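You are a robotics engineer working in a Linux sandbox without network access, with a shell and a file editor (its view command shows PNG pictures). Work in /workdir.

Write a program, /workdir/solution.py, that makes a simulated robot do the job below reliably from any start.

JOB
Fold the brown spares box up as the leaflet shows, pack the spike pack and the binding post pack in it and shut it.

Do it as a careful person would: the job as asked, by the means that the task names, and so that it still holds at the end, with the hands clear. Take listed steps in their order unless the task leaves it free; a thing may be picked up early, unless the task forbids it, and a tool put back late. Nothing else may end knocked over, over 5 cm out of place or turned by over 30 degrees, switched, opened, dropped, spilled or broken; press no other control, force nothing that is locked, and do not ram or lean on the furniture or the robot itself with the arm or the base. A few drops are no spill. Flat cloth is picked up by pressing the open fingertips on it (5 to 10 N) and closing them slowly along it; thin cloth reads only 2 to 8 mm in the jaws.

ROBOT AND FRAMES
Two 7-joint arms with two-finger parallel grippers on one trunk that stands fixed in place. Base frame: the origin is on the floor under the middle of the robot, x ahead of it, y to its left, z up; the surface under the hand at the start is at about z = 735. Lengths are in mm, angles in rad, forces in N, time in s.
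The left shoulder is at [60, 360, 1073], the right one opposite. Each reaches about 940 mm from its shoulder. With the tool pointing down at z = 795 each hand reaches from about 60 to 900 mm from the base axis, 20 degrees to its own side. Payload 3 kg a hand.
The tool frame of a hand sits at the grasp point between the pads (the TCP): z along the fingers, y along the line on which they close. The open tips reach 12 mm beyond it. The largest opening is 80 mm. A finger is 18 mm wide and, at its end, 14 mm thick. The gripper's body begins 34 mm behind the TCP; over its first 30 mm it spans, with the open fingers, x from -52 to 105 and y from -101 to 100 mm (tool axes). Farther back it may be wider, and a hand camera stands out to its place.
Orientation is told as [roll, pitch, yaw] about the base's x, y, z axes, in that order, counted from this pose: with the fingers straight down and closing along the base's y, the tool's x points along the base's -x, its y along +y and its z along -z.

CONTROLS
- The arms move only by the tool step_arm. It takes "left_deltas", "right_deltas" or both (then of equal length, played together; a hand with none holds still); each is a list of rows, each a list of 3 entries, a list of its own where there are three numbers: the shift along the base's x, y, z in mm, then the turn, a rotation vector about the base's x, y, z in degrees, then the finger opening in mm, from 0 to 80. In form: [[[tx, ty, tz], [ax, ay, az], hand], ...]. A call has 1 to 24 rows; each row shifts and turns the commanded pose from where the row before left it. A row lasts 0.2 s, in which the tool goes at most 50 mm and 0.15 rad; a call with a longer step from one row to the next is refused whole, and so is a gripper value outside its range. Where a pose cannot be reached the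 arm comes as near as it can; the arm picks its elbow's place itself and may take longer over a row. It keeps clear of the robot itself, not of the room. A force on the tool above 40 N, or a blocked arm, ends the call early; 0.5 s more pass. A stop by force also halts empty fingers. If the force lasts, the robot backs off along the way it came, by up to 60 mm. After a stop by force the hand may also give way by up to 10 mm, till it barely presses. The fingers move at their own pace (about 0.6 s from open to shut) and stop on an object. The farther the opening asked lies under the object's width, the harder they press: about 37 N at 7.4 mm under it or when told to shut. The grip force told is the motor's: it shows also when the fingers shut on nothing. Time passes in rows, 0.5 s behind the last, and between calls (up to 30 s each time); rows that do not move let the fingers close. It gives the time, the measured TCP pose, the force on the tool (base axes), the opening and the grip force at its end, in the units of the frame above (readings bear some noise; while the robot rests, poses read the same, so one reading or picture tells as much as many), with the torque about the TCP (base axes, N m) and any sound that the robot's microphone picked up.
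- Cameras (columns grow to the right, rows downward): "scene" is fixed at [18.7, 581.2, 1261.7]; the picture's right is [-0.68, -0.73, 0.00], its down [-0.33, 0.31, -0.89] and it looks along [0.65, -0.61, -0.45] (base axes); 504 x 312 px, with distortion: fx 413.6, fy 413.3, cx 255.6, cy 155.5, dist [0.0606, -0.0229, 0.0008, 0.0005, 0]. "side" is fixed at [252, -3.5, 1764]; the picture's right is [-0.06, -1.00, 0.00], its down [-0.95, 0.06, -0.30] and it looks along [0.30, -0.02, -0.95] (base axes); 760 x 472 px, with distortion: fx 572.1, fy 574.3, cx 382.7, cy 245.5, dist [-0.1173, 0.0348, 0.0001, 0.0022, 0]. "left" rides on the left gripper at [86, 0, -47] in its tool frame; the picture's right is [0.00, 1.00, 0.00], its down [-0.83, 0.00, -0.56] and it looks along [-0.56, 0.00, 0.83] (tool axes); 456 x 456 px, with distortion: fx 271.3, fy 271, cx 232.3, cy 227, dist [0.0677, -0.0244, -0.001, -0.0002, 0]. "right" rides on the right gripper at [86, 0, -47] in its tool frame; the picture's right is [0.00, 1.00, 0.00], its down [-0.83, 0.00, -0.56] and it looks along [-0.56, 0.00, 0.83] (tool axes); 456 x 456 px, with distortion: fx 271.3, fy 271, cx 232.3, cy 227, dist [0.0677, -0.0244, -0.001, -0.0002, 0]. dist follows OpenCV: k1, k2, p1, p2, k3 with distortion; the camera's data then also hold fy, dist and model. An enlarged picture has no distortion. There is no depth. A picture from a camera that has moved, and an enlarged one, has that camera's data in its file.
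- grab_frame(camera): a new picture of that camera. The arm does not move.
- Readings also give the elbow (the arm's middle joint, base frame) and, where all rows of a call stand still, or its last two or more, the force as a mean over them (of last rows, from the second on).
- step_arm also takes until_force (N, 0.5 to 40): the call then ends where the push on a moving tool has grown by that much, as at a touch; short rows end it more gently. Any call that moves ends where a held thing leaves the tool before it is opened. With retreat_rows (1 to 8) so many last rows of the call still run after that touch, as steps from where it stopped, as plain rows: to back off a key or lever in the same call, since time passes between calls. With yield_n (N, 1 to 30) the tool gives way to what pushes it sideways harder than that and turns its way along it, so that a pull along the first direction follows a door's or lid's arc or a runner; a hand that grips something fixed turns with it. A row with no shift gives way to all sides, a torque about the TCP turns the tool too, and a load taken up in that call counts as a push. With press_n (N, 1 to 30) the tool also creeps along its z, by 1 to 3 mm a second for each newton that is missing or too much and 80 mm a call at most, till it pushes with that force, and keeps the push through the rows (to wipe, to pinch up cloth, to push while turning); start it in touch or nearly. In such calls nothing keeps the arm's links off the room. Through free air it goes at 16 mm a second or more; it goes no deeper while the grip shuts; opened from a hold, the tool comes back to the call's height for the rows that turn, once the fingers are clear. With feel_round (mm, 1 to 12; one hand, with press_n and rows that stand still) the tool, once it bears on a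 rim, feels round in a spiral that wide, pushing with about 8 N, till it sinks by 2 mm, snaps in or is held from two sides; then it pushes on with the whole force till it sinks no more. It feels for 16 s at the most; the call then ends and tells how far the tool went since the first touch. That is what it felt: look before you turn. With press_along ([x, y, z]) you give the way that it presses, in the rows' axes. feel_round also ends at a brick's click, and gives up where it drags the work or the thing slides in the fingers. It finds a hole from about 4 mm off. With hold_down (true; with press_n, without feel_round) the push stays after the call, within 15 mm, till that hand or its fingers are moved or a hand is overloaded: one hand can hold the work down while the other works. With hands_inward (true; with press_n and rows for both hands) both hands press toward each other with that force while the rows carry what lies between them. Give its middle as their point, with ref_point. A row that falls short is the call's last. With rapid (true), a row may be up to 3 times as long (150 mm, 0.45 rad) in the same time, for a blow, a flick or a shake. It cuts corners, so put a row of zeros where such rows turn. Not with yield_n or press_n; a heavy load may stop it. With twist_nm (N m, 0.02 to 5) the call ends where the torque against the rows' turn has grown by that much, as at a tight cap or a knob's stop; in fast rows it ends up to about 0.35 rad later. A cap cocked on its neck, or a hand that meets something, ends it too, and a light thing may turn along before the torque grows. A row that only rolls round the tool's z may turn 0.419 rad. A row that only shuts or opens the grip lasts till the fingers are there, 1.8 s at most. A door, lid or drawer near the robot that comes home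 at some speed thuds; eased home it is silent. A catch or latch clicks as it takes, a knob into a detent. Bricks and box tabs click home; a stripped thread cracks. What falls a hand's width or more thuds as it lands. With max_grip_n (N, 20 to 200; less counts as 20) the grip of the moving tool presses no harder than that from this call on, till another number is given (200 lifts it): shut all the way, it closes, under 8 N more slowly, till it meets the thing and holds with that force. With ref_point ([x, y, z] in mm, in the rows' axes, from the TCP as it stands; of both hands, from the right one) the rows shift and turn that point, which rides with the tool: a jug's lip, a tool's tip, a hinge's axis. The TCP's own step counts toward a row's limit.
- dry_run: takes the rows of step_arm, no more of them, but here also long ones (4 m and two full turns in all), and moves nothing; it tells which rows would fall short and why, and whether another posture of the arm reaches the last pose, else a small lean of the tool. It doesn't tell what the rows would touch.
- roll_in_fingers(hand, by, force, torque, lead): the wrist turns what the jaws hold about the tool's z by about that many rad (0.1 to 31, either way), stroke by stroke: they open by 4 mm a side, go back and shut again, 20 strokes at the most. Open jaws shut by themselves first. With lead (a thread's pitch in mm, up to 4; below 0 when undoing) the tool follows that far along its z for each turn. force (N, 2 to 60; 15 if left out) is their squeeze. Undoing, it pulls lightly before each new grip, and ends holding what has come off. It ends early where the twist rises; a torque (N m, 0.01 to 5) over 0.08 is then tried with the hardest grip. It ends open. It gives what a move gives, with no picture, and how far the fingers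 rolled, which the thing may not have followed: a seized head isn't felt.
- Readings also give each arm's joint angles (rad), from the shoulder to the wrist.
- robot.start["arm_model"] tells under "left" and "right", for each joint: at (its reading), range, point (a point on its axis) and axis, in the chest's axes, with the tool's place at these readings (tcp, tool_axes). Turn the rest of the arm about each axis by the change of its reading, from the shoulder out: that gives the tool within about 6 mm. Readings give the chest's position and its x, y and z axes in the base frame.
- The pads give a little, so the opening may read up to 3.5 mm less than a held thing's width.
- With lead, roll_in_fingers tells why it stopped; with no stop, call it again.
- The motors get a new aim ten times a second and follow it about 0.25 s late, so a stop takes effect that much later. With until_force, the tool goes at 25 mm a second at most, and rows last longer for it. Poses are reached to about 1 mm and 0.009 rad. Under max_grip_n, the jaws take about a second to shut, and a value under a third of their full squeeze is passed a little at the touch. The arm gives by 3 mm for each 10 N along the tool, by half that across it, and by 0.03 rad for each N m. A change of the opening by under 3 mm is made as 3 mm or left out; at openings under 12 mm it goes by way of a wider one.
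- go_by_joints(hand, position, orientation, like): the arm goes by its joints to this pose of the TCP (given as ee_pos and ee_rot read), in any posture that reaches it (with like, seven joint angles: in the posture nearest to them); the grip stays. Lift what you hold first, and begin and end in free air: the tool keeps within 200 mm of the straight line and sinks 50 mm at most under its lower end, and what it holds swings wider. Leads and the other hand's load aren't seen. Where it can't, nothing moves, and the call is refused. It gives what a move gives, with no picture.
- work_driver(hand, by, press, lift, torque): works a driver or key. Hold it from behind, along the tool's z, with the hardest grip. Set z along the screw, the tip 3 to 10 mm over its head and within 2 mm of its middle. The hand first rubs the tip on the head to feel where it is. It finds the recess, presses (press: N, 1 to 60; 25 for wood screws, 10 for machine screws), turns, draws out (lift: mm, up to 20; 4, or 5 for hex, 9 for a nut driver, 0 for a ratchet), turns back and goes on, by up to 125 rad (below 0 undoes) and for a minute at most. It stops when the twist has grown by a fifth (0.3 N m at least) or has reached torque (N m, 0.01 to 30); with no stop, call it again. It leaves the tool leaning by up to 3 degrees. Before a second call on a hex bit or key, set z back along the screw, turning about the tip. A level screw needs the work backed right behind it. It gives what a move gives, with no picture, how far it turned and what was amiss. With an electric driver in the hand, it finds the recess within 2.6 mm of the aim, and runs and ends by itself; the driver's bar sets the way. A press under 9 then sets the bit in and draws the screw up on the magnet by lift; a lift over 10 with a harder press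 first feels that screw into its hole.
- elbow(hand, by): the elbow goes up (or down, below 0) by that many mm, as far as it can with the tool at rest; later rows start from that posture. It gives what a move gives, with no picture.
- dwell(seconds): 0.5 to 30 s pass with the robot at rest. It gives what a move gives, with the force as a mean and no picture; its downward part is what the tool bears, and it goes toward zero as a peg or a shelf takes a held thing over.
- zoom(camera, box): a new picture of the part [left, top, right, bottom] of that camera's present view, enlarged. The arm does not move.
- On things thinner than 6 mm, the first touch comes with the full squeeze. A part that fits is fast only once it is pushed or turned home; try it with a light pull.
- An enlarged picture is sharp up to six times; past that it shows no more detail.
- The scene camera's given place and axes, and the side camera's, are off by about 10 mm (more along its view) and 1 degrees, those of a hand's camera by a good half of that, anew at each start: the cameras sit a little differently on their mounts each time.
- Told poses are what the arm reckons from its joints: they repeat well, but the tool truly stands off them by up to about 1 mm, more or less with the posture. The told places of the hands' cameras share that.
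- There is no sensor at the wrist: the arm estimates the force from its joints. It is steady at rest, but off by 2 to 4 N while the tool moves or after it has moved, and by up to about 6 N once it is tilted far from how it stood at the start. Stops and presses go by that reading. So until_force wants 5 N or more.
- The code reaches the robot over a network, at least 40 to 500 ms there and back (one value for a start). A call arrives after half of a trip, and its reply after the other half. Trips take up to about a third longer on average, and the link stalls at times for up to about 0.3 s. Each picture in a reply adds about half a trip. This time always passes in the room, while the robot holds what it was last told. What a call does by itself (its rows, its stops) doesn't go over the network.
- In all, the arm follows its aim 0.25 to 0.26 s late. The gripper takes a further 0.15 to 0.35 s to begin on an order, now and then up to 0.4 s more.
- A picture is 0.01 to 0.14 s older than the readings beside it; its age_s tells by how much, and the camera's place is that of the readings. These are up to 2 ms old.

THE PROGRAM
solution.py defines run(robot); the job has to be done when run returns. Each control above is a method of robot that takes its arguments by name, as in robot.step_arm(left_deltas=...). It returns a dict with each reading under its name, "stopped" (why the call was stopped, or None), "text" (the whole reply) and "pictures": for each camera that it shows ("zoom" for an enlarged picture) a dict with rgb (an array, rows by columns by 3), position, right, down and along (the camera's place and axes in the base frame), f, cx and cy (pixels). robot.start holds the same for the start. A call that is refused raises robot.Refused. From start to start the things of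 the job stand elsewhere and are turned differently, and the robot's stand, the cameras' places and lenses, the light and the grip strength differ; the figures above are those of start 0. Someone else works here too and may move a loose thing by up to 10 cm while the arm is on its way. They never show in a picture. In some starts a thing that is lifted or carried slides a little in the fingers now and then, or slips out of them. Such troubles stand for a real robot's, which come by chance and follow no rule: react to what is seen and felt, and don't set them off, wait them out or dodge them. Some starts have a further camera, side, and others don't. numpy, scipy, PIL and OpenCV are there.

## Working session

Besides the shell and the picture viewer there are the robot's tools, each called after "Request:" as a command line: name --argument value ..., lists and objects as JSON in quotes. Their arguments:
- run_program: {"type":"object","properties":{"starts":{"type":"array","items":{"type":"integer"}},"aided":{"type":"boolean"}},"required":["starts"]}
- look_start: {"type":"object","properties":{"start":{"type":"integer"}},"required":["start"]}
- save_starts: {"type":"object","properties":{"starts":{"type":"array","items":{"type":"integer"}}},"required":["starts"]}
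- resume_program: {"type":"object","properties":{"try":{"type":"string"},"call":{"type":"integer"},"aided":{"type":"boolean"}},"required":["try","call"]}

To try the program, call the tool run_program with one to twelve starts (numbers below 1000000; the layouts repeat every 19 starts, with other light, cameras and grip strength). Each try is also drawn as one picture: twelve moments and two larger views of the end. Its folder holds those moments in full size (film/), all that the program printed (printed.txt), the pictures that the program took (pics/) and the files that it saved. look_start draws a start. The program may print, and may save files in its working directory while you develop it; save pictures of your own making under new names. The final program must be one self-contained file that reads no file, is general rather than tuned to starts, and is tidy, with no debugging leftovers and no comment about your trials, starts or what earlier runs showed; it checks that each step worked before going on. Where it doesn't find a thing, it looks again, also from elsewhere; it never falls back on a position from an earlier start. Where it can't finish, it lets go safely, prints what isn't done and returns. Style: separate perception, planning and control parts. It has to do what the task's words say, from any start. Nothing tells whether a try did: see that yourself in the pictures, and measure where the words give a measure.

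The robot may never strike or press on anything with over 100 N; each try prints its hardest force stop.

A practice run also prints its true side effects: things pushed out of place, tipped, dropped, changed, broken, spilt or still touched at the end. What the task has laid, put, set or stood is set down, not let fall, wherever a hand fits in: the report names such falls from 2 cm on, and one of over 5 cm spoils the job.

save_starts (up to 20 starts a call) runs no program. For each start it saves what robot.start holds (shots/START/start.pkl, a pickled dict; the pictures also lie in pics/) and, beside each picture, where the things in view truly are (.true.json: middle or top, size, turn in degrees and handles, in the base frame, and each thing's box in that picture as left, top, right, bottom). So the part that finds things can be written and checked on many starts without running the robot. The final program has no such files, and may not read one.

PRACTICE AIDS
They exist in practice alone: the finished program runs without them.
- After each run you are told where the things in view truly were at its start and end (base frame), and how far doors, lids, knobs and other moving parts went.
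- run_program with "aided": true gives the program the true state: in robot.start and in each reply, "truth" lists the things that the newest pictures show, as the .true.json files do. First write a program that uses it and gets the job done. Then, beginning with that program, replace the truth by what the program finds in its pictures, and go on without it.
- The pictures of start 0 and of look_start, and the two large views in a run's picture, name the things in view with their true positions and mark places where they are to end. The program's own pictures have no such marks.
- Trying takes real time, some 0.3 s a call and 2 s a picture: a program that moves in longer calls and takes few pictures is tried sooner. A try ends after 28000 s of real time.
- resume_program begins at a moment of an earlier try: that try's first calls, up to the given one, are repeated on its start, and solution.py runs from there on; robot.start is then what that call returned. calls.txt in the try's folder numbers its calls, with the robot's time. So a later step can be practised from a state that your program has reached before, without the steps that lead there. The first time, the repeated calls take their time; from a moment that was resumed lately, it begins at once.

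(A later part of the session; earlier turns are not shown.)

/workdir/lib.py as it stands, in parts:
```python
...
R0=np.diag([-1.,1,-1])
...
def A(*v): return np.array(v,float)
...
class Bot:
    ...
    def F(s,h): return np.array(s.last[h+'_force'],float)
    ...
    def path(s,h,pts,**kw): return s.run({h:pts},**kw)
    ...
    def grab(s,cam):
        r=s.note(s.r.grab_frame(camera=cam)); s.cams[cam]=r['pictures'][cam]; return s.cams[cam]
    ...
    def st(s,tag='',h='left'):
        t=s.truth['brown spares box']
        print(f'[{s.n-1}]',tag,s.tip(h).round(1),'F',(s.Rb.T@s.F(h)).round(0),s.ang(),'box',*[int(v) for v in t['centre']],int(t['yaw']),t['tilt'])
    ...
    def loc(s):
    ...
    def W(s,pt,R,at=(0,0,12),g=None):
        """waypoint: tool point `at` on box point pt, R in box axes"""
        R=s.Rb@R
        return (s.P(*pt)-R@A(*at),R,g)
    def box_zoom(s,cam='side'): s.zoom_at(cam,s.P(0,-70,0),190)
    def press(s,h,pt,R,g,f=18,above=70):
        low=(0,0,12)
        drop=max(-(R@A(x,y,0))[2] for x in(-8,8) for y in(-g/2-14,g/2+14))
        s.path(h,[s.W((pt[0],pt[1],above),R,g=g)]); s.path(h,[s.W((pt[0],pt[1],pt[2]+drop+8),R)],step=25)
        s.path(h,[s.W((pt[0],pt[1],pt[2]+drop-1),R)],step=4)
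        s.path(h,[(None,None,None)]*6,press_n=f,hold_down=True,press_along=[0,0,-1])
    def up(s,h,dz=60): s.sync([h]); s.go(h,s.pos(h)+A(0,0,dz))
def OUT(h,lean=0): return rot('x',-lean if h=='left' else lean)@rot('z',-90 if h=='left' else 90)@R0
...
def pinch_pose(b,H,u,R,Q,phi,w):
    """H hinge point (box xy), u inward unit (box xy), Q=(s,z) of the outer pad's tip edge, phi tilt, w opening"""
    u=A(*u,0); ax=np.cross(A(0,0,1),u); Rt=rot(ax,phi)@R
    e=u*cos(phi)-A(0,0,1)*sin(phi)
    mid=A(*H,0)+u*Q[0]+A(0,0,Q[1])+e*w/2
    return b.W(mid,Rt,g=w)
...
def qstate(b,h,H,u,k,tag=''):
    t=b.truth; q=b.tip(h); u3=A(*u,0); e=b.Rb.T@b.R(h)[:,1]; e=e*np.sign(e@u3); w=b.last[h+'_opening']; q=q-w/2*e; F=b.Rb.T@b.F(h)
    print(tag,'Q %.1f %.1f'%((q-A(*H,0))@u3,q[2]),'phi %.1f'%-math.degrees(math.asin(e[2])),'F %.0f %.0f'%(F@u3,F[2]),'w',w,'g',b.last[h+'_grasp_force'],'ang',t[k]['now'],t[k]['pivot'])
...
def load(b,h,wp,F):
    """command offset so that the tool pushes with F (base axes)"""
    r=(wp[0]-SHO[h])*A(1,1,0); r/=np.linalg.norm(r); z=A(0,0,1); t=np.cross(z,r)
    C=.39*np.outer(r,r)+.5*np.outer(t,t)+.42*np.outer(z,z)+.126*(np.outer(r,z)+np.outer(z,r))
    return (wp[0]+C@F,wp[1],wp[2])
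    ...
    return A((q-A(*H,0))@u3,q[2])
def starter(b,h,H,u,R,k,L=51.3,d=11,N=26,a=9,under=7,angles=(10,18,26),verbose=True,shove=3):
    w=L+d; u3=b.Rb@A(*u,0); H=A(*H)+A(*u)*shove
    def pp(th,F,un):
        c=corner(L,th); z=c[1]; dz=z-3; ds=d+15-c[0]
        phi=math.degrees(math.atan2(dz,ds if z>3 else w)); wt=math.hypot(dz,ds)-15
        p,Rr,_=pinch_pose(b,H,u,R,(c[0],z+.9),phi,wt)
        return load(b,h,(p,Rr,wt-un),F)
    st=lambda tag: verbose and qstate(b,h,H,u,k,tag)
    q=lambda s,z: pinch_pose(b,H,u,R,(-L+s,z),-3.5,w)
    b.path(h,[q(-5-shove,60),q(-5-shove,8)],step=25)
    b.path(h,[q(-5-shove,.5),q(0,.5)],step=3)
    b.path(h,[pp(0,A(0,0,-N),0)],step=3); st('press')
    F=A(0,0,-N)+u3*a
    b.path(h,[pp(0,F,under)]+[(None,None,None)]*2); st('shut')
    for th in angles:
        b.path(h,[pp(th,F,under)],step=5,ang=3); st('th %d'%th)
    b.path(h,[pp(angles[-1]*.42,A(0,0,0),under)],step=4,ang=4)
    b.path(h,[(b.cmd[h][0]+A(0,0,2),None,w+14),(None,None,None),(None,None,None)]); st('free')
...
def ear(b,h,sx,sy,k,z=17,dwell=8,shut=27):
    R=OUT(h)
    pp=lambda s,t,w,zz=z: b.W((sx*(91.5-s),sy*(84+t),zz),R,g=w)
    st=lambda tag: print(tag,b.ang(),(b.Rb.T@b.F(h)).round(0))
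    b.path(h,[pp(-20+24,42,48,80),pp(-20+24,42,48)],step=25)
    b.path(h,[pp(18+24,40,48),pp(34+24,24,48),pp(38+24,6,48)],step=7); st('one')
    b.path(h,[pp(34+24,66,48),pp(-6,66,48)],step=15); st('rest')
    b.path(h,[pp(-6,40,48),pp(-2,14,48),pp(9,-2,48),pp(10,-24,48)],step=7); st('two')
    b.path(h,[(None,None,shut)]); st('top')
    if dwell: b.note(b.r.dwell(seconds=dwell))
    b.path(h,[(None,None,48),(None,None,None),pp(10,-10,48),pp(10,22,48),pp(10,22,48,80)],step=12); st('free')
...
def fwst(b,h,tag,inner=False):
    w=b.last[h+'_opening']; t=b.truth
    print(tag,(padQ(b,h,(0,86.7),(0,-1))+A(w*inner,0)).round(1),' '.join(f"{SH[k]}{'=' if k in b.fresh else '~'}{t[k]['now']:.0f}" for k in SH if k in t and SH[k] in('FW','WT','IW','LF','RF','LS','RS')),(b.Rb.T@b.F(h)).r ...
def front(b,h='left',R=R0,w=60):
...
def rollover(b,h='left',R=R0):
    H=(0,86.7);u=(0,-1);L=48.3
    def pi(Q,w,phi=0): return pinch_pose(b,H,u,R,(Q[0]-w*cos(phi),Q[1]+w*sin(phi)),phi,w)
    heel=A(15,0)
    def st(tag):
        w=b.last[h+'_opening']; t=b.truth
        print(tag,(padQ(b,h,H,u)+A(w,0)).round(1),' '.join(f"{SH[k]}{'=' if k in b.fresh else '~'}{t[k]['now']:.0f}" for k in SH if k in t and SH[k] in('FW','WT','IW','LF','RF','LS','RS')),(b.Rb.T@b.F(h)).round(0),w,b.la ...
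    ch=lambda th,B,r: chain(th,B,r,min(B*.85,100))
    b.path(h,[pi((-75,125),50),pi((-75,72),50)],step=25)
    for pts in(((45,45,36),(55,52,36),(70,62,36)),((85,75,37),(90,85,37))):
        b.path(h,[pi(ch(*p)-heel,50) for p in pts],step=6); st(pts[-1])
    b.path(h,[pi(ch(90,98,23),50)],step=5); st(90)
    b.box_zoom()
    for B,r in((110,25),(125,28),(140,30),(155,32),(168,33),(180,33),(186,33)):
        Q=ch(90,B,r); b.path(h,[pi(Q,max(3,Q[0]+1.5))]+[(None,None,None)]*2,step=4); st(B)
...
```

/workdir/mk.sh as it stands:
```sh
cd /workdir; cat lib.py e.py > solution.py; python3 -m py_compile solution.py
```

Request:
resume_program --try "runs/020_start6" --call 7 --aided true

```text
start 6: the program ran to its end; ended at 109 s after 57 calls; force stops 0; side effects: spares box inner is still touched; picture: runs/036_start6/film.png
truly, at the start (base frame, mm): brown spares box middle [590.0, -136.0, 736.0], turned 179.0 degrees; spike pack middle [610.0, 122.0, 746.0], turned -73.0 degrees; brown spares box inside top [590.0, -137.0, 738.0], turned 179.0 degrees; binding post pack middle [762.0, 206.0, 746.0], turned 168.0 degrees; oak diffuser block middle [630.0, 445.0, 760.0], turned -85.0 degrees; brown spares box right back ear middle [471.0, -246.0, 736.0], turned to 0.0 degrees (shut 90.0, open 0.0); brown spares box back wall middle [588.0, -248.0, 736.0], turned to -0.0 degrees (shut 90.0, open 0.0); brown spares box right side middle [472.0, -134.0, 736.0], turned to -0.0 degrees (shut 90.0, open 0.0); brown spares box right lid wing middle [479.0, -357.0, 736.0], turned to 0.0 degrees (shut 90.0, open 0.0); cherry diffuser block middle [755.0, 445.0, 775.0], turned -86.0 degrees; oak diffuser block middle [630.0, 525.0, 780.0],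 turned -90.0 degrees; brown spares box lid middle [586.0, -355.0, 736.0], turned to 0.0 degrees (shut 90.0, open 0.0); brown spares box inner wall middle [592.0, 34.0, 736.0], turned to -0.0 degrees (shut 90.0, open 0.0); brown spares box wall top middle [592.0, 5.0, 736.0], turned to -0.0 degrees (shut 90.0, open 0.0); brown spares box right front ear middle [474.0, -21.0, 736.0], turned to -0.0 degrees (shut 90.0, open 0.0); brown spares box left back ear middle [705.0, -249.0, 736.0], turned to 0.0 degrees (shut 90.0, open 0.0)
truly, at the end (base frame, mm): brown spares box middle [594.0, -136.0, 737.0], turned 180.0 degrees; spike pack middle [610.0, 122.0, 746.0], turned -73.0 degrees; brown spares box inside top [594.0, -137.0, 738.0], turned 180.0 degrees; binding post pack middle [762.0, 206.0, 746.0], turned 168.0 degrees; brown spares box inner wall middle [596.0, 34.0, 736.0], turned to 0.4 degrees (shut 90.0, open 0.0); brown spares box wall top middle [595.0, 5.0, 736.0], turned to -0.3 degrees (shut 90.0, open 0.0); brown spares box front wall middle [595.0, -23.0, 736.0], turned to -0.0 degrees (shut 90.0, open 0.0); brown spares box left front ear middle [695.0, -25.0, 762.0], turned to -15.2 degrees (shut 90.0, open 0.0); brown spares box right front ear middle [487.0, -30.0, 764.0], turned to -41.4 degrees (shut 90.0, open 0.0); brown spares box lid middle [592.0, -355.0, 737.0], turned to -0.1 degrees (shut 90.0, open 0.0); brown spares box back wall middle [593.0, -248.0, 737.0], turned to 0.0 degrees (shut 90.0, open 0.0); brown spares box right side middle [505.0, -135.0, 762.0], turned to 95.9 degrees (shut 90.0, open 0.0); brown spares box left side middle [686.0, -137.0, 762.0], turned to 88.6 degrees (shut 90.0, open 0.0); brown spares box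 right lid wing middle [486.0, -357.0, 737.0], turned to 0.0 degrees (shut 90.0, open 0.0); brown spares box left back ear middle [693.0, -247.0, 762.0], turned to -15.3 degrees (shut 90.0, open 0.0); brown spares box right back ear middle [486.0, -239.0, 764.0], turned to -41.6 degrees (shut 90.0, open 0.0)
truly, parts that move: brown spares box right back ear turns from 90 (shut) to 0 (open) degrees: 0 at the start, -75.7 to 0 on the way, -41.6 at the end; brown spares box back wall turns from 90 (shut) to 0 (open) degrees: -0 at the start, -0.8 to 0.1 on the way, 0 at the end; brown spares box right side turns from 90 (shut) to 0 (open) degrees: -0 at the start, -0 to 161.5 on the way, 95.9 at the end; brown spares box right lid wing turns from 90 (shut) to 0 (open) degrees: 0 at the start, 0 to 0 on the way, 0 at the end; brown spares box lid turns from 90 (shut) to 0 (open) degrees: 0 at the start, -0.4 to 0.1 on the way, -0.1 at the end; brown spares box inner wall turns from 90 (shut) to 0 (open) degrees: -0 at the start, -0 to 0.4 on the way, 0.4 at the end; brown spares box wall top turns from 90 (shut) to 0 (open) degrees: -0 at the start, -0.4 to 0.7 on the way, -0.3 at the end; brown spares box right front ear turns from 90 (shut) to 0 (open) degrees: -0 at the start, -75.3 to 0.1 on the way, -41.4 at the end
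1.5 phi -2.8 F -6 -0 w 79.9 g 0.8 ang 33.7 [679.0, -139.0, 737.0]
      LS=34
64 Q -23.9 38.6 phi -2.7 F -4 2 w 79.9 g 1.1 ang 62.5 [678.0, -139.0, 737.0]
      LS=62
141 Q 27.2 30.9 phi 0.5 F -3 5 w 79.9 g 0.4 ang 134.9 [678.0, -139.0, 736.0]
      LS=135
149 Q 29.1 28.6 phi 1.0 F -3 9 w 79.9 g 1.1 ang 138.7 [678.0, -139.0, 736.0]
      LF=-4 LS=139 LB=-5
157 Q 30.8 26.9 phi 1.4 F -6 12 w 79.9 g 0.9 ang 142.0 [678.0, -139.0, 736.0]
      LF=-10 LS=142 LB=-11
165 Q 31.9 25.3 phi 1.9 F -3 18 w 79.9 g 0.9 ang 145.2 [678.0, -139.0, 736.0]
      LF=-18 LS=145 LB=-18
dwell Q 34.0 22.4 phi 1.5 F -1 15 w 79.9 g 0.5 ang 149.9 [678.0, -139.0, 736.0]
      LF=-34 LS=150 LB=-34
[29] free [68.9 19.3 80.4] F [-1. -1.  1.] LF=-15 LS=89 LB=-15 box 587 -136 737 178 0
press Q -50.3 -1.4 phi -4.0 F -5 22 w 61.8 g 1.1 ang 0.0 [497.0, -134.0, 736.0]
shut Q -49.7 -1.3 phi -3.9 F -14 23 w 61.4 g 12.8 ang 0.2 [497.0, -134.0, 736.0]
th 10 Q -48.7 6.8 phi 3.3 F -12 20 w 61.0 g 12.1 ang 9.3 [498.0, -134.0, 736.0]
th 20 Q -46.9 14.3 phi 9.9 F -9 16 w 59.6 g 10.6 ang 18.1 [498.0, -134.0, 736.0]
th 31 Q -43.1 23.2 phi 17.5 F -11 18 w 57.0 g 9.0 ang 29.1 [499.0, -134.0, 736.0]
th 42 Q -38.0 31.1 phi 25.5 F -13 20 w 53.6 g 6.1 ang 39.5 [499.0, -134.0, 736.0]
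free Q -56.2 20.3 phi 9.7 F -0 2 w 75.8 g 0.0 ang 15.3 [501.0, -134.0, 736.0]
pre Q -48.9 4.9 phi -2.8 F -5 1 w 79.9 g 0.2 ang 15.0 [501.0, -134.0, 736.0]
      LF=-15 LS=89 RS=15 LB=-15
34 Q -42.4 20.1 phi -2.7 F -6 0 w 79.9 g 0.5 ang 32.7 [501.0, -135.0, 737.0]
      LF=-15 LS=89 RS=33 LB=-15
64 Q -24.3 37.2 phi -2.6 F -7 2 w 79.9 g 0.6 ang 60.3 [502.0, -135.0, 737.0]
      LF=-15 LS=89 RS=60 LB=-15
141 Q 28.9 29.8 phi 0.4 F -4 7 w 79.9 g 0.3 ang 135.8 [502.0, -135.0, 736.0]
      LF=-15 LS=89 RS=136 LB=-15
149 Q 30.9 27.6 phi 0.9 F -7 10 w 79.9 g 0.4 ang 140.3 [502.0, -135.0, 736.0]
      LF=-15 RF=-7 LS=89 RS=140 RB=-7 LB=-15
157 Q 33.0 25.1 phi 1.3 F -10 16 w 79.9 g 0.4 ang 144.6 [502.0, -135.0, 736.0]
      LF=-15 RF=-16 LS=89 RS=145 RB=-16 LB=-15
165 Q 34.5 22.9 phi 1.7 F -14 21 w 79.9 g 0.9 ang 148.4 [503.0, -135.0, 736.0]
      LF=-15 RF=-26 LS=89 RS=148 RB=-26 LB=-15
173 Q 35.8 21.2 phi 2.1 F -14 29 w 79.9 g 0.1 ang 151.7 [503.0, -135.0, 736.0]
      LF=-15 RF=-36 LS=89 RS=152 RB=-37 LB=-15
dwell Q 38.8 15.4 phi 0.8 F -5 15 w 79.9 g 0.0 ang 161.5 [503.0, -135.0, 736.0]
      LF=-15 RF=-75 LS=89 RS=162 RB=-76 LB=-15
[53] free [-70.5  19.5  80.4] F [-1. -0.  0.] LF=-15 RF=-41 LS=89 RS=96 RB=-42 LB=-15 box 594 -136 737 180 0
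```

```bash
cd /workdir && tail -6 runs/036_start6/calls.txt; sed -n '/^def run/,$p' runs/027_start6/solution.py
python3 - <<'EOF'
s=open('/workdir/lib.py').read()
s=s.replace("    b.path(h,[pp(-20+24,42,48,80),pp(-20+24,42,48)],step=25)\n    b.path(h,[pp(18+24,40,48),","    b.path(h,[pp(-50+32,32,64,80),pp(-50+32,32,64)],step=25)\n    b.path(h,[pp(-20+24,40,48),pp(18+24,40,48),")
i=s.index("    b.box_zoom()\n    for B,r"); s=s.replace("    b.box_zoom()\n    for B,r","    for B,r")
open('/workdir/lib.py','w').write(s)
EOF
cat > e.py <<'EOF'
def run(robot):
    b=Bot(robot); b.grip['left']=45; b.grab('side'); b.loc()
    for sx in(1,-1): b.loc(); ear(b,'right',sx,-1,'')
    b.loc(); b.press('right',(0,-125,3),OUT('right',8),80,18)
    b.up('left',70)
    for sx in(1,-1): b.loc(); ear(b,'left',sx,1,'')
    b.loc(); b.path('left',[b.W((0,170,110),R0,g=60)])
    front(b); b.up('left',60); b.loc()
    rollover(b); h='left'
    for z in(10,5,1):
        r=b.path(h,[b.W((0,82,z),R0,g=7),(None,None,None),(None,None,None)],step=3); fwst(b,h,z,True)
    b.path('left',[(None,None,40),(None,None,None),(None,None,None)]); fwst(b,h,'open'); b.up('left',80); b.st()
    b.path('left',[b.W((0,260,150),R0,g=62)]); b.st()
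    b.box_zoom(); b.box_zoom('scene')
EOF
sh mk.sh
```

```text
59 102.9 s dwell
60 106.5 s step_arm
61 108.5 s step_arm
62 108.5 s zoom
63 108.7 s grab_frame
64 108.8 s zoom
def run(robot):
    b=Bot(robot); b.grip['left']=45; b.loc()
    ear(b,'right',-1,-1,'right back ear'); b.loc()
    ear(b,'right',1,-1,'left back ear'); b.loc()
    b.press('right',(0,-125,3),OUT('right',8),80,18,above=80); b.st('hold','right')
    b.up('left',80); b.box_zoom(); b.loc()
    ear(b,'left',-1,1,'right front ear'); b.loc()
    ear(b,'left',1,1,'left front ear'); b.loc()
    b.path('left',[b.W((0,200,120),OUT('left'))])
    b.box_zoom()
```

Request:
resume_program --try "runs/036_start6" --call 61 --aided true

```text
start 6: the program ran to its end; ended at 290 s after 75 calls; force stops 2, the hardest at 43 N; side effects: spares box back is still touched; picture: runs/037_start6/film.png
truly, at the start (base frame, mm): brown spares box middle [590.0, -136.0, 736.0], turned 179.0 degrees; spike pack middle [610.0, 122.0, 746.0], turned -73.0 degrees; brown spares box inside top [590.0, -137.0, 738.0], turned 179.0 degrees; binding post pack middle [762.0, 206.0, 746.0], turned 168.0 degrees; oak diffuser block middle [630.0, 445.0, 760.0], turned -85.0 degrees; brown spares box right back ear middle [471.0, -246.0, 736.0], turned to 0.0 degrees (shut 90.0, open 0.0); brown spares box back wall middle [588.0, -248.0, 736.0], turned to -0.0 degrees (shut 90.0, open 0.0); brown spares box right side middle [472.0, -134.0, 736.0], turned to -0.0 degrees (shut 90.0, open 0.0); brown spares box right lid wing middle [479.0, -357.0, 736.0], turned to 0.0 degrees (shut 90.0, open 0.0); cherry diffuser block middle [755.0, 445.0, 775.0], turned -86.0 degrees; oak diffuser block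 middle [630.0, 525.0, 780.0], turned -90.0 degrees; brown spares box lid middle [586.0, -355.0, 736.0], turned to 0.0 degrees (shut 90.0, open 0.0); brown spares box inner wall middle [592.0, 34.0, 736.0], turned to -0.0 degrees (shut 90.0, open 0.0); brown spares box wall top middle [592.0, 5.0, 736.0], turned to -0.0 degrees (shut 90.0, open 0.0); brown spares box right front ear middle [474.0, -21.0, 736.0], turned to -0.0 degrees (shut 90.0, open 0.0); brown spares box left back ear middle [705.0, -249.0, 736.0], turned to 0.0 degrees (shut 90.0, open 0.0)
truly, at the end (base frame, mm): brown spares box middle [594.0, -149.0, 737.0], turned 180.0 degrees; spike pack middle [610.0, 122.0, 746.0], turned -73.0 degrees; brown spares box inside top [594.0, -151.0, 738.0], turned 180.0 degrees; binding post pack middle [762.0, 206.0, 746.0], turned 168.0 degrees; brown spares box back wall middle [593.0, -261.0, 736.0], turned to -0.0 degrees (shut 90.0, open 0.0); brown spares box left back ear middle [657.0, -235.0, 763.0], turned to 85.6 degrees (shut 90.0, open 0.0); brown spares box right back ear middle [530.0, -234.0, 762.0], turned to 85.7 degrees (shut 90.0, open 0.0); brown spares box lid middle [592.0, -368.0, 736.0], turned to 0.0 degrees (shut 90.0, open 0.0); brown spares box left side middle [686.0, -150.0, 762.0], turned to 87.8 degrees (shut 90.0, open 0.0); brown spares box right side middle [502.0, -148.0, 762.0], turned to 89.5 degrees (shut 90.0, open 0.0); brown spares box left lid wing middle [699.0, -372.0, 737.0], turned to 0.1 degrees (shut 90.0, open 0.0); brown spares box right lid wing middle [485.0, -371.0, 737.0], turned to 0.1 degrees (shut 90.0, open 0.0); brown spares box inner wall middle [595.0, 21.0, 737.0], turned to 0.2 degrees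 (shut 90.0, open 0.0); brown spares box wall top middle [595.0, -8.0, 737.0], turned to -0.3 degrees (shut 90.0, open 0.0); brown spares box lid flap middle [591.0, -471.0, 736.0], turned to 0.0 degrees (shut 90.0, open 0.0); brown spares box left front ear middle [658.0, -64.0, 763.0], turned to 85.8 degrees (shut 90.0, open 0.0)
truly, parts that move: brown spares box right back ear turns from 90 (shut) to 0 (open) degrees: 0 at the start, -75.7 to 145.1 on the way, 85.7 at the end; brown spares box back wall turns from 90 (shut) to 0 (open) degrees: -0 at the start, -0.8 to 0.2 on the way, -0 at the end; brown spares box right side turns from 90 (shut) to 0 (open) degrees: -0 at the start, -0 to 161.5 on the way, 89.5 at the end; brown spares box right lid wing turns from 90 (shut) to 0 (open) degrees: 0 at the start, 0 to 0.1 on the way, 0.1 at the end; brown spares box lid turns from 90 (shut) to 0 (open) degrees: 0 at the start, -0.4 to 0.4 on the way, 0 at the end; brown spares box inner wall turns from 90 (shut) to 0 (open) degrees: -0 at the start, -0 to 0.4 on the way, 0.2 at the end; brown spares box wall top turns from 90 (shut) to 0 (open) degrees: -0 at the start, -0.4 to 0.7 on the way, -0.3 at the end; brown spares box right front ear turns from 90 (shut) to 0 (open) degrees: -0 at the start, -75.3 to 148.8 on the way, 88 at the end
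0.8] LS=88 RS=90 LF=86 RF=88 FW=0 WT=-0 IW=0 [0. 3. 4.] 60.3 1.0 [593.0, -146.0, 737.0] 0
20 [-94.7  28.4] LS=88 RS=90 LF=86 RF=88 FW=0 WT=-0 IW=0 [-0.  0.  1.] 59.9 0.1 [593.0, -147.0, 736.0] 0
40 [-73.9  56.1] LS=88 RS=90 LF=86 RF=88 FW=0 WT=-0 IW=0 [0. 1. 2.] 59.9 0.1 [593.0, -147.0, 736.0] 0
60 [-48.3  73.4] LS=88 RS=90 LF=86 RF=88 FW=0 WT=-0 IW=0 [0. 0. 2.] 59.9 0.1 [593.0, -147.0, 737.0] 0
80 [-17.8  80.9] LS=88 RS=90 LF=86 RF=88 FW=0 WT=-0 IW=0 [-0. -0.  2.] 59.9 0.2 [593.0, -147.0, 737.0] 0
(85, 48, 36) [24.1 84.6] LS=88 RS=90 LF=86 RF=88 FW=0 WT=-0 IW~0 [ 0. -0.  0.] 59.9 0.2 [593.0, -147.0, 736.0] 0
(90, 85, 36) [43.4 58.2] LS=88 RS=90 LF=86 RF=88 FW=0 WT=-0 IW~0 [0. 0. 2.] 59.9 0.0 [593.0, -147.0, 737.0] 0
rest [-51.5  74.1] LS=88 RS=90 LF=86 RF=88 FW=0 WT=-0 IW=0 [-1. -0.  1.] 59.9 0.1 [593.0, -147.0, 737.0] 0
(70, 62, 36) [-6.5 82.6] LS=88 RS=90 LF=86 RF=88 FW=0 WT=-0 IW=0 [ 0. -0.  1.] 50.0 0.0 [593.0, -147.0, 737.0] 0
(90, 85, 37) [27.2 59.2] LS=88 RS=90 LF=86 RF=88 FW=0 WT=-0 IW=0 [-0. -1.  1.] 50.0 0.0 [593.0, -147.0, 737.0] 0
90 [29.8 51.7] LS=88 RS=90 LF=86 RF=88 FW=0 WT=-0 IW=0 [ 0. -0.  2.] 50.0 0.0 [593.0, -147.0, 736.0] 0
110 [30.5 45.1] LS=88 RS=90 LF=86 RF=88 FW=0 WT=-0 IW=0 [0. 0. 1.] 32.9 0.1 [593.0, -147.0, 736.0] 0
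125 [30.4 36.6] LS=88 RS=90 LF=86 RF=88 FW=0 WT=-0 IW=0 [-0. -0.  1.] 32.9 0.0 [593.0, -147.0, 736.0] 0
140 [27.  29.1] LS=88 RS=90 LF=86 RF=88 FW=0 WT=-0 IW=0 [ 1. -0.  2.] 28.9 0.0 [593.0, -147.0, 736.0] 0
155 [20.8 22.9] LS=88 RS=90 LF=86 RF=88 FW=0 WT=-0 IW=0 [-0. -0.  2.] 22.9 0.0 [593.0, -147.0, 736.0] 0
168 [15.4 19.2] LS=88 RS=90 LF=86 RF=88 FW=0 WT=-0 IW=0 [-1.  0.  1.] 17.0 0.1 [593.0, -147.0, 736.0] 0
180 [ 8.  18.4] LS=88 RS=90 LF=86 RF=88 FW=0 WT=-0 IW=0 [-0.  0.  0.] 10.0 0.1 [593.0, -147.0, 736.0] 0
186 [ 4.5 18.2] LS=88 RS=90 LF=86 RF=88 FW=0 WT=-0 IW=0 [-0.  1.  0.] 6.7 0.1 [593.0, -147.0, 736.0] 0
10 [7.6 9.6] LS=88 RS=90 LF=86 RF=88 FW=0 WT=-0 IW=0 [0. 0. 1.] 6.7 0.2 [593.0, -147.0, 737.0] 0
5 [7.5 4.5] LS=88 RS=90 LF=86 RF=88 FW=0 WT=-0 IW=0 [ 0. -0.  1.] 6.7 0.0 [593.0, -147.0, 736.0] 0
1 [7.9 2.8] LS=88 RS=90 LF=86 RF=88 FW=0 WT=-0 IW=0 [-2.  0.  5.] 6.7 0.2 [593.0, -148.0, 736.0] 0
open [-15.4   3.1] LS=88 RS=90 LF=86 RF=88 FW=0 WT=-0 IW=0 [0. 0. 2.] 39.6 0.1 [593.0, -149.0, 736.0] 0
[71]  [ 0.1 82.8 80. ] F [-0.  0.  0.] LF=86 RF=88 RS=90 LS=88 LB=86 RB=86 box 594 -149 736 180 0
[72]  [-2.000e-01  2.613e+02  1.476e+02] F [-0. -0.  1.] LF=86 RF~88 RS=90 LS=88 LB=86 RB=86 box 594 -149 736 180 0
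```

```bash
cd /workdir && head -34 runs/037_start6/printed.txt | cut -c1-220; sed -n 62,112p runs/037_start6/calls.txt | tr '\n' ';'
```

```text
one LF=-15 RF=-41 RS=96 LS=91 LB=102 RB=-42 [ 0. -4.  1.]
rest LF=-15 RF=-41 RS=96 LS=89 LB=49 RB~-42 [-0. -0.  1.]
two LF=-15 RF=-41 RS=96 LS=88 LB=136 RB=-42 [-2. -2.  2.]
top LF=-15 RF=-41 RS=96 LS=85 LB=145 RB=-42 [-2. -1.  1.]
free LF=-15 RF=-41 RS=96 LS=85 LB=86 RB=-42 [-1. -1.  1.]
one LF=-15 RF=-41 RS=92 LS=85 LB=86 RB=97 [-5. -9.  3.]
rest LF=-15 RF=-41 RS=92 LS=85 LB=86 RB=48 [-1. -2. -0.]
two LF=-15 RF=-41 RS=92 LS=85 LB=86 RB=136 [-0. -1.  0.]
top LF=-15 RF=-41 RS=88 LS=85 LB=86 RB=145 [ 0. -0.  0.]
free LF=-15 RF=-41 RS=88 LS=85 LB=86 RB=86 [-0. -1. -0.]
one LF=106 RF=-41 RS~88 LS=91 LB=86 RB=86 [1. 2. 1.]
rest LF=52 RF~-41 RS=88 LS=89 LB=86 RB=86 [-1.  0.  1.]
two LF=133 RF~-41 RS=88 LS=87 LB=86 RB=86 [-1.  0.  2.]
top LF=145 RF~-41 RS=88 LS=91 LB=86 RB=86 [ 3. -0.  1.]
free LF=86 RF~-41 RS=88 LS=88 LB=86 RB=86 [1. 1. 1.]
one LF=86 RF=114 RS=91 LS~88 LB=86 RB=86 [0. 3. 2.]
rest LF~86 RF=56 RS=90 LS=88 LB=86 RB=86 [-0. -0.  0.]
two LF=86 RF=137 RS=90 LS~88 LB=86 RB=86 [1. 0. 2.]
top LF=86 RF=149 RS=90 LS~88 LB=86 RB=86 [ 1. -0.  1.]
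free LF~86 RF=88 RS=90 LS=88 LB=86 RB=86 [-1. -0.  0.]
  ! stopped in row 4 (left hand): the force on the tool passed its limit at 43 N (the readings are from after the stop); the commanded pose is now the measured one
press Q -53.6 0.9 phi -3.1 F 0 4 w 38.1 g 0.2 ang 0.2 [596.0, 9.0, 736.0]
shut Q -53.1 0.6 phi -3.2 F -19 30 w 35.9 g 9.9 ang 0.2 [596.0, 10.0, 736.0]
  ! stopped in row 2 (left hand): the force on the tool passed its limit at 40 N (the readings are from after the stop); the commanded pose is now the measured one
th 10 Q -52.9 1.2 phi -3.1 F 0 3 w 42.9 g 0.1 ang 0.2 [596.0, 5.0, 736.0]
th 20 Q -38.6 11.9 phi 14.5 F -5 15 w 27.8 g 0.0 ang 0.4 [595.0, 2.0, 736.0]
th 30 Q -35.9 18.5 phi 24.1 F -6 15 w 27.8 g 0.2 ang 0.4 [595.0, 2.0, 736.0]
free Q -54.6 13.9 phi 8.4 F -0 1 w 51.8 g 0.0 ang 0.3 [594.0, 2.0, 736.0]
started [-111.9   13.9] LS=88 RS~90 LF=86 RF=88 FW=0 WT=-0 IW=0 [-0.  0.  1.] 51.8 0.0 [593.0, -142.0, 737.0] 0
pre [-103.4    0.8] LS=88 RS=90 LF=86 RF=88 FW=0 WT=-0 IW=0 [0. 3. 4.] 60.3 1.0 [593.0, -146.0, 737.0] 0
20 [-94.7  28.4] LS=88 RS=90 LF=86 RF=88 FW=0 WT=-0 IW=0 [-0.  0.  1.] 59.9 0.1 [593.0, -147.0, 736.0] 0
40 [-73.9  56.1] LS=88 RS=90 LF=86 RF=88 FW=0 WT=-0 IW=0 [0. 1. 2.] 59.9 0.1 [593.0, -147.0, 736.0] 0
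60 [-48.3  73.4] LS=88 RS=90 LF=86 RF=88 FW=0 WT=-0 IW=0 [0. 0. 2.] 59.9 0.1 [593.0, -147.0, 737.0] 0
80 [-17.8  80.9] LS=88 RS=90 LF=86 RF=88 FW=0 WT=-0 IW=0 [-0. -0.  2.] 59.9 0.2 [593.0, -147.0, 737.0] 0
62 108.5 s grab_frame;63 111.2 s step_arm;64 115.2 s step_arm;65 117.7 s step_arm;66 121.3 s step_arm;67 122.5 s step_arm;68 131.1 s dwell;69 134.6 s step_arm;70 137.4 s step_arm;71 141.4 s step_arm;72 144.0 s step_arm;73 147.5 s step_arm;74 148.7 s step_arm;75 157.3 s dwell;76 160.9 s step_arm;77 162.1 s step_arm;78 163.3 s step_arm;79 164.4 s step_arm;80 166.2 s step_arm;81 167.9 s step_arm;82 170.9 s step_arm;83 174.8 s step_arm;84 177.4 s step_arm;85 181.0 s step_arm;86 182.2 s step_arm;87 190.8 s dwell;88 194.4 s step_arm;89 197.2 s step_arm;90 201.1 s step_arm;91 203.7 s step_arm;92 207.3 s step_arm;93 208.4 s step_arm;94 217.0 s dwell;95 220.6 s step_arm;96 223.6 s step_arm;97 225.1 s step_arm;98 226.7 s step_arm;99 228.0 s step_arm;100 229.2 s step_arm;101 230.1 s step_arm;102 232.1 s step_arm;103 233.6 s step_arm;104 235.4 s step_arm;105 236.5 s step_arm;106 237.9 s step_arm;107 239.9 s step_arm;108 241.7 s step_arm;109 243.7 s step_arm;110 245.4 s step_arm;111 247.2 s step_arm;112 249.4 s step_arm;
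```

```bash
cd /workdir && cat > e.py <<'EOF'
def run(robot):
    b=Bot(robot); b.grip['right']=80; b.grip['left']=37.8; b.loc(); h='left'
    H=(0,144);u=(0,-1);k='inner wall';L=48.3;w=37.8
    print(robot.start['text'][-600:])
    qstate(b,h,H,u,k,'start'); print(b.truth['inner wall'],b.truth['brown spares box'],b.o,b.yaw)
    q=lambda s,z: pinch_pose(b,H,u,R0,(-L+s,z),-3.5,w)
    for p in(q(-6,4),q(-6,2),q(-6,.5),q(-3,.5),q(0,.5)):
        b.path(h,[p],step=3); qstate(b,h,H,u,k,'in')
    p,Rr,_=pinch_pose(b,H,u,R0,(-L,.9),-4.5,w)
    for N in(5,10,15,20,26):
        b.path(h,[load(b,h,(p,Rr,w),A(0,0,-N))],step=3); qstate(b,h,H,u,k,N); print(b.F(h),b.last['left_torque'],b.F('right'))
EOF
sh mk.sh
```

```text
(no output)
```

Request:
resume_program --try "runs/037_start6" --call 97 --aided true

```text
start 6: the program ran to its end; ended at 233 s after 10 calls; force stops 0; side effects: spares box back is still touched; long table is still touched; picture: runs/038_start6/film.png
truly, at the start (base frame, mm): brown spares box middle [590.0, -136.0, 736.0], turned 179.0 degrees; spike pack middle [610.0, 122.0, 746.0], turned -73.0 degrees; brown spares box inside top [590.0, -137.0, 738.0], turned 179.0 degrees; binding post pack middle [762.0, 206.0, 746.0], turned 168.0 degrees; oak diffuser block middle [630.0, 445.0, 760.0], turned -85.0 degrees; brown spares box right back ear middle [471.0, -246.0, 736.0], turned to 0.0 degrees (shut 90.0, open 0.0); brown spares box back wall middle [588.0, -248.0, 736.0], turned to -0.0 degrees (shut 90.0, open 0.0); brown spares box right side middle [472.0, -134.0, 736.0], turned to -0.0 degrees (shut 90.0, open 0.0); brown spares box right lid wing middle [479.0, -357.0, 736.0], turned to 0.0 degrees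 (shut 90.0, open 0.0); cherry diffuser block middle [755.0, 445.0, 775.0], turned -86.0 degrees; oak diffuser block middle [630.0, 525.0, 780.0], turned -90.0 degrees; brown spares box lid middle [586.0, -355.0, 736.0], turned to 0.0 degrees (shut 90.0, open 0.0); brown spares box inner wall middle [592.0, 34.0, 736.0], turned to -0.0 degrees (shut 90.0, open 0.0); brown spares box wall top middle [592.0, 5.0, 736.0], turned to -0.0 degrees (shut 90.0, open 0.0); brown spares box right front ear middle [474.0, -21.0, 736.0], turned to -0.0 degrees (shut 90.0, open 0.0); brown spares box left back ear middle [705.0, -249.0, 736.0], turned to 0.0 degrees (shut 90.0, open 0.0)
truly, at the end (base frame, mm): brown spares box middle [595.0, -135.0, 736.0], turned 180.0 degrees; spike pack middle [610.0, 122.0, 746.0], turned -73.0 degrees; brown spares box inside top [595.0, -137.0, 738.0], turned 180.0 degrees; binding post pack middle [762.0, 206.0, 746.0], turned 168.0 degrees; brown spares box inner wall middle [596.0, 34.0, 737.0], turned to 0.2 degrees (shut 90.0, open 0.0); brown spares box back wall middle [595.0, -248.0, 736.0], turned to -0.1 degrees (shut 90.0, open 0.0); brown spares box wall top middle [596.0, 6.0, 737.0], turned to -0.2 degrees (shut 90.0, open 0.0); brown spares box front wall middle [596.0, -23.0, 737.0], turned to 0.0 degrees (shut 90.0, open 0.0); brown spares box left back ear middle [659.0, -221.0, 763.0], turned to 85.8 degrees (shut 90.0, open 0.0); brown spares box right back ear middle [532.0, -220.0, 762.0], turned to 86.0 degrees (shut 90.0, open 0.0); brown spares box lid middle [594.0, -355.0, 737.0], turned to 0.4 degrees (shut 90.0, open 0.0); brown spares box left front ear middle [659.0, -51.0, 763.0], turned to 86.1 degrees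 (shut 90.0, open 0.0); brown spares box right front ear middle [533.0, -51.0, 762.0], turned to 88.3 degrees (shut 90.0, open 0.0); brown spares box left lid wing middle [701.0, -358.0, 737.0], turned to 0.0 degrees (shut 90.0, open 0.0); brown spares box right lid wing middle [487.0, -358.0, 737.0], turned to 0.1 degrees (shut 90.0, open 0.0); brown spares box left side middle [688.0, -136.0, 762.0], turned to 87.9 degrees (shut 90.0, open 0.0)
truly, parts that move: brown spares box right back ear turns from 90 (shut) to 0 (open) degrees: 0 at the start, -41.6 to 145.1 on the way, 86 at the end; brown spares box back wall turns from 90 (shut) to 0 (open) degrees: -0 at the start, -0.7 to 0.2 on the way, -0.1 at the end; brown spares box right side turns from 90 (shut) to 0 (open) degrees: -0 at the start, -0 to 95.9 on the way, 89.5 at the end; brown spares box right lid wing turns from 90 (shut) to 0 (open) degrees: 0 at the start, 0 to 0.1 on the way, 0.1 at the end; brown spares box lid turns from 90 (shut) to 0 (open) degrees: 0 at the start, -0.1 to 0.4 on the way, 0.4 at the end; brown spares box inner wall turns from 90 (shut) to 0 (open) degrees: -0 at the start, -0 to 0.4 on the way, 0.2 at the end; brown spares box wall top turns from 90 (shut) to 0 (open) degrees: -0 at the start, -0.3 to -0 on the way, -0.2 at the end; brown spares box right front ear turns from 90 (shut) to 0 (open) degrees: -0 at the start, -41.4 to 148.8 on the way, 88.3 at the end
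eft_joint angles: [0.539, 0.731, -0.009, 1.92, 0.133, 0.463, 0.415]
left_elbow: [294.1, 221.0, 1252.8]
right_ee_pos: [596.0, -262.4, 751.0]
right_ee_rot: [0.0, -0.133, 1.56]
right_force: [-5.3, -1.5, 16.2]
right_still pressing with: 18
right_torque: [0.04, -0.03, -0.12]
right_opening: 79.9
right_grasp_force: 0.1
right_joint angles: [-0.145, 0.62, 0.276, 2.201, -0.082, 0.328, -1.403]
right_elbow: [309.0, -373.0, 1283.9]
left joints allow a turn about the tool's z of: [4.712, -2.094]
chest position: [-0.6, 0.2, 1073.2]
chest axes: [[1.0, 0.0, 0.0005], [0.0, 1.0, -0.0001], [-0.0005, 0.0001, 1.0]]
start Q -54.4 0.8 phi -3.5 F 1 7 w 37.7 g 0.1 ang 0.3 [596.0, 9.0, 736.0]
{'name': 'brown spares box inner wall', 'centre': [596.0, 34.0, 737.0], 'handles': [[596.0, 51.0, 737.0]], 'moves': 'turns', 'axis': [1.0, 0.0, 0.0], 'pivot': [596.0, 9.0, 736.0], 'now': 0.3, 'shut_open': [90.0, 0.0]} {'name': 'brown spares box', 'centre': [595.0, -135.0, 736.0], 'size': [183.0, 173.0, 3.0], 'yaw': 180.0, 'tilt': 0, 'foot_top_z': [735.0, 738.0]} [ 595.10830809 -135.50483502  735.        ] -0.28816487938959967
in Q -54.7 1.1 phi -3.7 F -0 1 w 38.1 g 0.1 ang 0.3 [596.0, 9.0, 736.0]
in Q -54.4 1.0 phi -3.6 F 0 4 w 38.1 g 0.6 ang 0.3 [596.0, 9.0, 736.0]
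in Q -54.3 1.1 phi -3.5 F -0 6 w 38.1 g 0.2 ang 0.3 [596.0, 9.0, 736.0]
in Q -53.4 0.9 phi -3.3 F -4 7 w 38.9 g 2.0 ang 0.3 [596.0, 9.0, 736.0]
in Q -51.1 0.9 phi -3.3 F -5 8 w 38.9 g 1.9 ang 0.2 [596.0, 9.0, 736.0]
5 Q -51.2 1.1 phi -4.3 F -4 12 w 38.9 g 2.2 ang 0.2 [596.0, 9.0, 736.0]
[ 0.2  3.9 11.9] [0.32, 0.22, 0.13] [-6.3 -1.8 18.6]
10 Q -51.2 1.0 phi -4.1 F -4 15 w 38.9 g 2.0 ang 0.2 [596.0, 9.0, 736.0]
[-1.   4.3 15.2] [0.42, 0.25, 0.16] [-5.9 -1.8 18.5]
15 Q -51.2 1.0 phi -4.0 F -4 19 w 38.9 g 2.1 ang 0.2 [596.0, 9.0, 736.0]
[ 0.   4.4 18.6] [0.52, 0.25, 0.16] [-5.7 -1.7 18.5]
20 Q -51.1 0.9 phi -3.8 F -5 23 w 38.9 g 2.2 ang 0.2 [596.0, 9.0, 736.0]
[-1.8  4.9 22.6] [0.68, 0.3, 0.14] [-5.4 -1.6 18. ]
26 Q -51.2 0.8 phi -3.6 F -3 28 w 38.5 g 0.9 ang 0.2 [596.0, 9.0, 736.0]
[-2.2  3.5 28.1] [0.83, 0.3, 0.16] [-5.3 -1.5 18.2]
```

```bash
cd /workdir
cat > e.py <<'EOF'
def run(robot):
    b=Bot(robot); b.grip['right']=80; b.grab('side'); b.loc()
    front(b); b.up('left',60); b.loc()
    rollover(b); h='left'
    for z in(10,5,1):
        r=b.path(h,[b.W((0,82,z),R0,g=7),(None,None,None),(None,None,None)],step=3); fwst(b,h,z,True)
    b.path('left',[(None,None,40),(None,None,None),(None,None,None)]); fwst(b,h,'open'); b.up('left',80); b.st()
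    b.path('left',[b.W((0,260,150),R0,g=62)]); b.st()
    b.box_zoom(); b.box_zoom('scene')
EOF
sed -i 's/verbose=True,shove=3/verbose=False,shove=3/' lib.py; sh mk.sh
```

```text
(no output)
```

Request:
resume_program --try "runs/037_start6" --call 96 --aided true

```text
start 6: the program ran to its end; ended at 291 s after 41 calls; force stops 0; side effects: spares box back is still touched; picture: runs/039_start6/film.png
truly, at the start (base frame, mm): brown spares box middle [590.0, -136.0, 736.0], turned 179.0 degrees; spike pack middle [610.0, 122.0, 746.0], turned -73.0 degrees; brown spares box inside top [590.0, -137.0, 738.0], turned 179.0 degrees; binding post pack middle [762.0, 206.0, 746.0], turned 168.0 degrees; oak diffuser block middle [630.0, 445.0, 760.0], turned -85.0 degrees; brown spares box right back ear middle [471.0, -246.0, 736.0], turned to 0.0 degrees (shut 90.0, open 0.0); brown spares box back wall middle [588.0, -248.0, 736.0], turned to -0.0 degrees (shut 90.0, open 0.0); brown spares box right side middle [472.0, -134.0, 736.0], turned to -0.0 degrees (shut 90.0, open 0.0); brown spares box right lid wing middle [479.0, -357.0, 736.0], turned to 0.0 degrees (shut 90.0, open 0.0); cherry diffuser block middle [755.0, 445.0, 775.0], turned -86.0 degrees; oak diffuser block middle [630.0, 525.0, 780.0], turned -90.0 degrees; brown spares box lid middle [586.0, -355.0, 736.0], turned to 0.0 degrees (shut 90.0, open 0.0); brown spares box inner wall middle [592.0, 34.0, 736.0], turned to -0.0 degrees (shut 90.0, open 0.0); brown spares box wall top middle [592.0, 5.0, 736.0], turned to -0.0 degrees (shut 90.0, open 0.0); brown spares box right front ear middle [474.0, -21.0, 736.0], turned to -0.0 degrees (shut 90.0, open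 0.0); brown spares box left back ear middle [705.0, -249.0, 736.0], turned to 0.0 degrees (shut 90.0, open 0.0)
truly, at the end (base frame, mm): brown spares box middle [596.0, -137.0, 736.0], turned 180.0 degrees; spike pack middle [610.0, 122.0, 746.0], turned -73.0 degrees; brown spares box inside top [596.0, -138.0, 738.0], turned 180.0 degrees; binding post pack middle [762.0, 206.0, 746.0], turned 168.0 degrees; brown spares box back wall middle [595.0, -249.0, 736.0], turned to -0.1 degrees (shut 90.0, open 0.0); brown spares box left back ear middle [659.0, -222.0, 763.0], turned to 85.8 degrees (shut 90.0, open 0.0); brown spares box right back ear middle [532.0, -222.0, 762.0], turned to 85.9 degrees (shut 90.0, open 0.0); brown spares box lid middle [595.0, -356.0, 737.0], turned to 0.4 degrees (shut 90.0, open 0.0); brown spares box left lid wing middle [702.0, -360.0, 737.0], turned to 0.1 degrees (shut 90.0, open 0.0); brown spares box right lid wing middle [488.0, -359.0, 737.0], turned to 0.1 degrees (shut 90.0, open 0.0); brown spares box left side middle [688.0, -137.0, 762.0], turned to 87.8 degrees (shut 90.0, open 0.0); brown spares box right side middle [504.0, -136.0, 762.0], turned to 89.5 degrees (shut 90.0, open 0.0); brown spares box inner wall middle [597.0, 32.0, 742.0], turned to -0.9 degrees (shut 90.0, open 0.0); brown spares box lid flap middle [594.0, -458.0, 738.0], turned to -0.0 degrees (shut 90.0, open 0.0); brown spares box wall top middle [597.0, 4.0, 737.0], turned to 10.3 degrees (shut 90.0, open 0.0); brown spares box front wall middle [596.0, -24.0, 737.0], turned to 0.0 degrees (shut 90.0, open 0.0)
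truly, parts that move: brown spares box right back ear turns from 90 (shut) to 0 (open) degrees: 0 at the start, -41.6 to 145.1 on the way, 85.9 at the end; brown spares box back wall turns from 90 (shut) to 0 (open) degrees: -0 at the start, -0.7 to 0.5 on the way, -0.1 at the end; brown spares box right side turns from 90 (shut) to 0 (open) degrees: -0 at the start, -0 to 95.9 on the way, 89.5 at the end; brown spares box right lid wing turns from 90 (shut) to 0 (open) degrees: 0 at the start, 0 to 0.1 on the way, 0.1 at the end; brown spares box lid turns from 90 (shut) to 0 (open) degrees: 0 at the start, -0.1 to 0.4 on the way, 0.4 at the end; brown spares box inner wall turns from 90 (shut) to 0 (open) degrees: -0 at the start, -0.9 to 9 on the way, -0.9 at the end; brown spares box wall top turns from 90 (shut) to 0 (open) degrees: -0 at the start, -0.4 to 10.3 on the way, 10.3 at the end; brown spares box right front ear turns from 90 (shut) to 0 (open) degrees: -0 at the start, -41.4 to 148.8 on the way, 88.2 at the end
WT=-0 IW=0 [-1.  6.  4.] 61.0 3.0 [595.0, -136.0, 737.0] 0
20 [-100.3   28.6] LS=88 LF=86 RF=88 FW=6 WT=10 IW=9 [ 1. 11.  3.] 62.5 4.6 [596.0, -137.0, 736.0] 0
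40 [-73.7  56.8] LS=88 LF=86 RF=88 FW=-0 WT=10 IW=-1 [0. 1. 1.] 59.9 0.0 [596.0, -137.0, 737.0] 0
60 [-47.9  74.2] LS~88 RS=90 LF=86 RF=88 FW=-0 WT=10 IW=-1 [-0. -0.  1.] 59.9 0.0 [596.0, -137.0, 737.0] 0
80 [-17.4  81.9] LS=88 RS=90 LF=86 RF=88 FW=-0 WT=10 IW=-1 [-0.  0. -0.] 59.9 0.0 [596.0, -137.0, 737.0] 0
(85, 48, 36) [23.6 85.3] LS=88 RS=90 LF=86 RF=88 FW=-0 WT=10 IW~-1 [-0. -0.  1.] 59.9 0.0 [596.0, -137.0, 737.0] 0
(90, 85, 36) [43.  58.2] LS=88 RS=90 LF=86 RF=88 FW=-0 WT=10 IW~-1 [ 1. -0.  1.] 59.9 0.0 [596.0, -137.0, 737.0] 0
rest [-52.3  75. ] LS~88 RS=90 LF=86 RF=88 FW=-0 WT=10 IW=-1 [ 0. -1.  1.] 59.9 0.0 [596.0, -137.0, 737.0] 0
(70, 62, 36) [-5.6 82.7] LS=88 RS~90 LF=86 RF=88 FW=-0 WT=10 IW=-1 [-0.  1.  1.] 50.0 0.0 [596.0, -137.0, 737.0] 0
(90, 85, 37) [28.4 58.8] LS=88 RS=90 LF=86 RF=88 FW=-0 WT=10 IW=-1 [ 0. -1.  1.] 50.0 0.1 [596.0, -137.0, 737.0] 0
90 [29.7 51.8] LS=88 RS=90 LF=86 RF=88 FW=-0 WT=10 IW=-1 [-0.  0.  1.] 50.0 0.1 [596.0, -137.0, 737.0] 0
110 [31.2 45.7] LS=88 RS=90 LF=86 RF=88 FW=-0 WT=10 IW=-1 [0. 1. 1.] 32.9 0.1 [596.0, -137.0, 737.0] 0
125 [30.2 37.4] LS=88 RS=90 LF=86 RF=88 FW=-0 WT=10 IW=-1 [0. 1. 1.] 32.9 0.0 [596.0, -137.0, 737.0] 0
140 [27.1 29.6] LS=88 RS=90 LF=86 RF=88 FW=-0 WT=10 IW=-1 [-0.  0.  2.] 28.9 0.0 [596.0, -137.0, 737.0] 0
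155 [21.3 22.7] LS=88 RS=90 LF=86 RF=88 FW=-0 WT=10 IW=-1 [-0. -1.  1.] 22.9 0.1 [596.0, -137.0, 737.0] 0
168 [15.5 19.7] LS=88 RS=90 LF=86 RF=88 FW=-0 WT=10 IW=-1 [-0.  0.  1.] 17.0 0.1 [596.0, -137.0, 737.0] 0
180 [ 8.4 18.4] LS=88 RS=90 LF=86 RF=88 FW=-0 WT=10 IW=-1 [-0. -1.  1.] 10.0 0.1 [596.0, -137.0, 737.0] 0
186 [ 3.7 18.6] LS=88 RS=90 LF=86 RF=88 FW=-0 WT=10 IW=-1 [-0. -0.  1.] 5.5 0.2 [596.0, -137.0, 737.0] 0
10 [6.7 9.8] LS=88 RS=90 LF=86 RF=88 FW=-0 WT=10 IW=-1 [0. 0. 2.] 5.5 0.1 [596.0, -137.0, 737.0] 0
5 [6.7 4.9] LS=88 RS=90 LF=86 RF=88 FW=-0 WT=10 IW=-1 [-1.  1.  1.] 5.5 0.1 [596.0, -137.0, 737.0] 0
1 [6.8 3. ] LS=88 RS=90 LF=86 RF=88 FW=0 WT=10 IW=-1 [-2.  2.  7.] 5.2 0.1 [596.0, -137.0, 736.0] 0
open [-15.5   3.5] LS=88 RS=90 LF=86 RF=88 FW=0 WT=10 IW=-1 [ 1. -0.  2.] 39.6 0.0 [596.0, -137.0, 736.0] 0
[37]  [ 0.6 82.8 79.8] F [ 0. -0.  0.] LB=86 RB=86 WT=10 RF=88 LF=86 LS=88 RS=90 box 596 -137 736 180 0
[38]  [ -1.5 259.5 146.6] F [-1. -0.  1.] LB=86 RB=86 WT=10 RF~88 LF~86 LS=88 RS=90 box 596 -137 736 180 0
```

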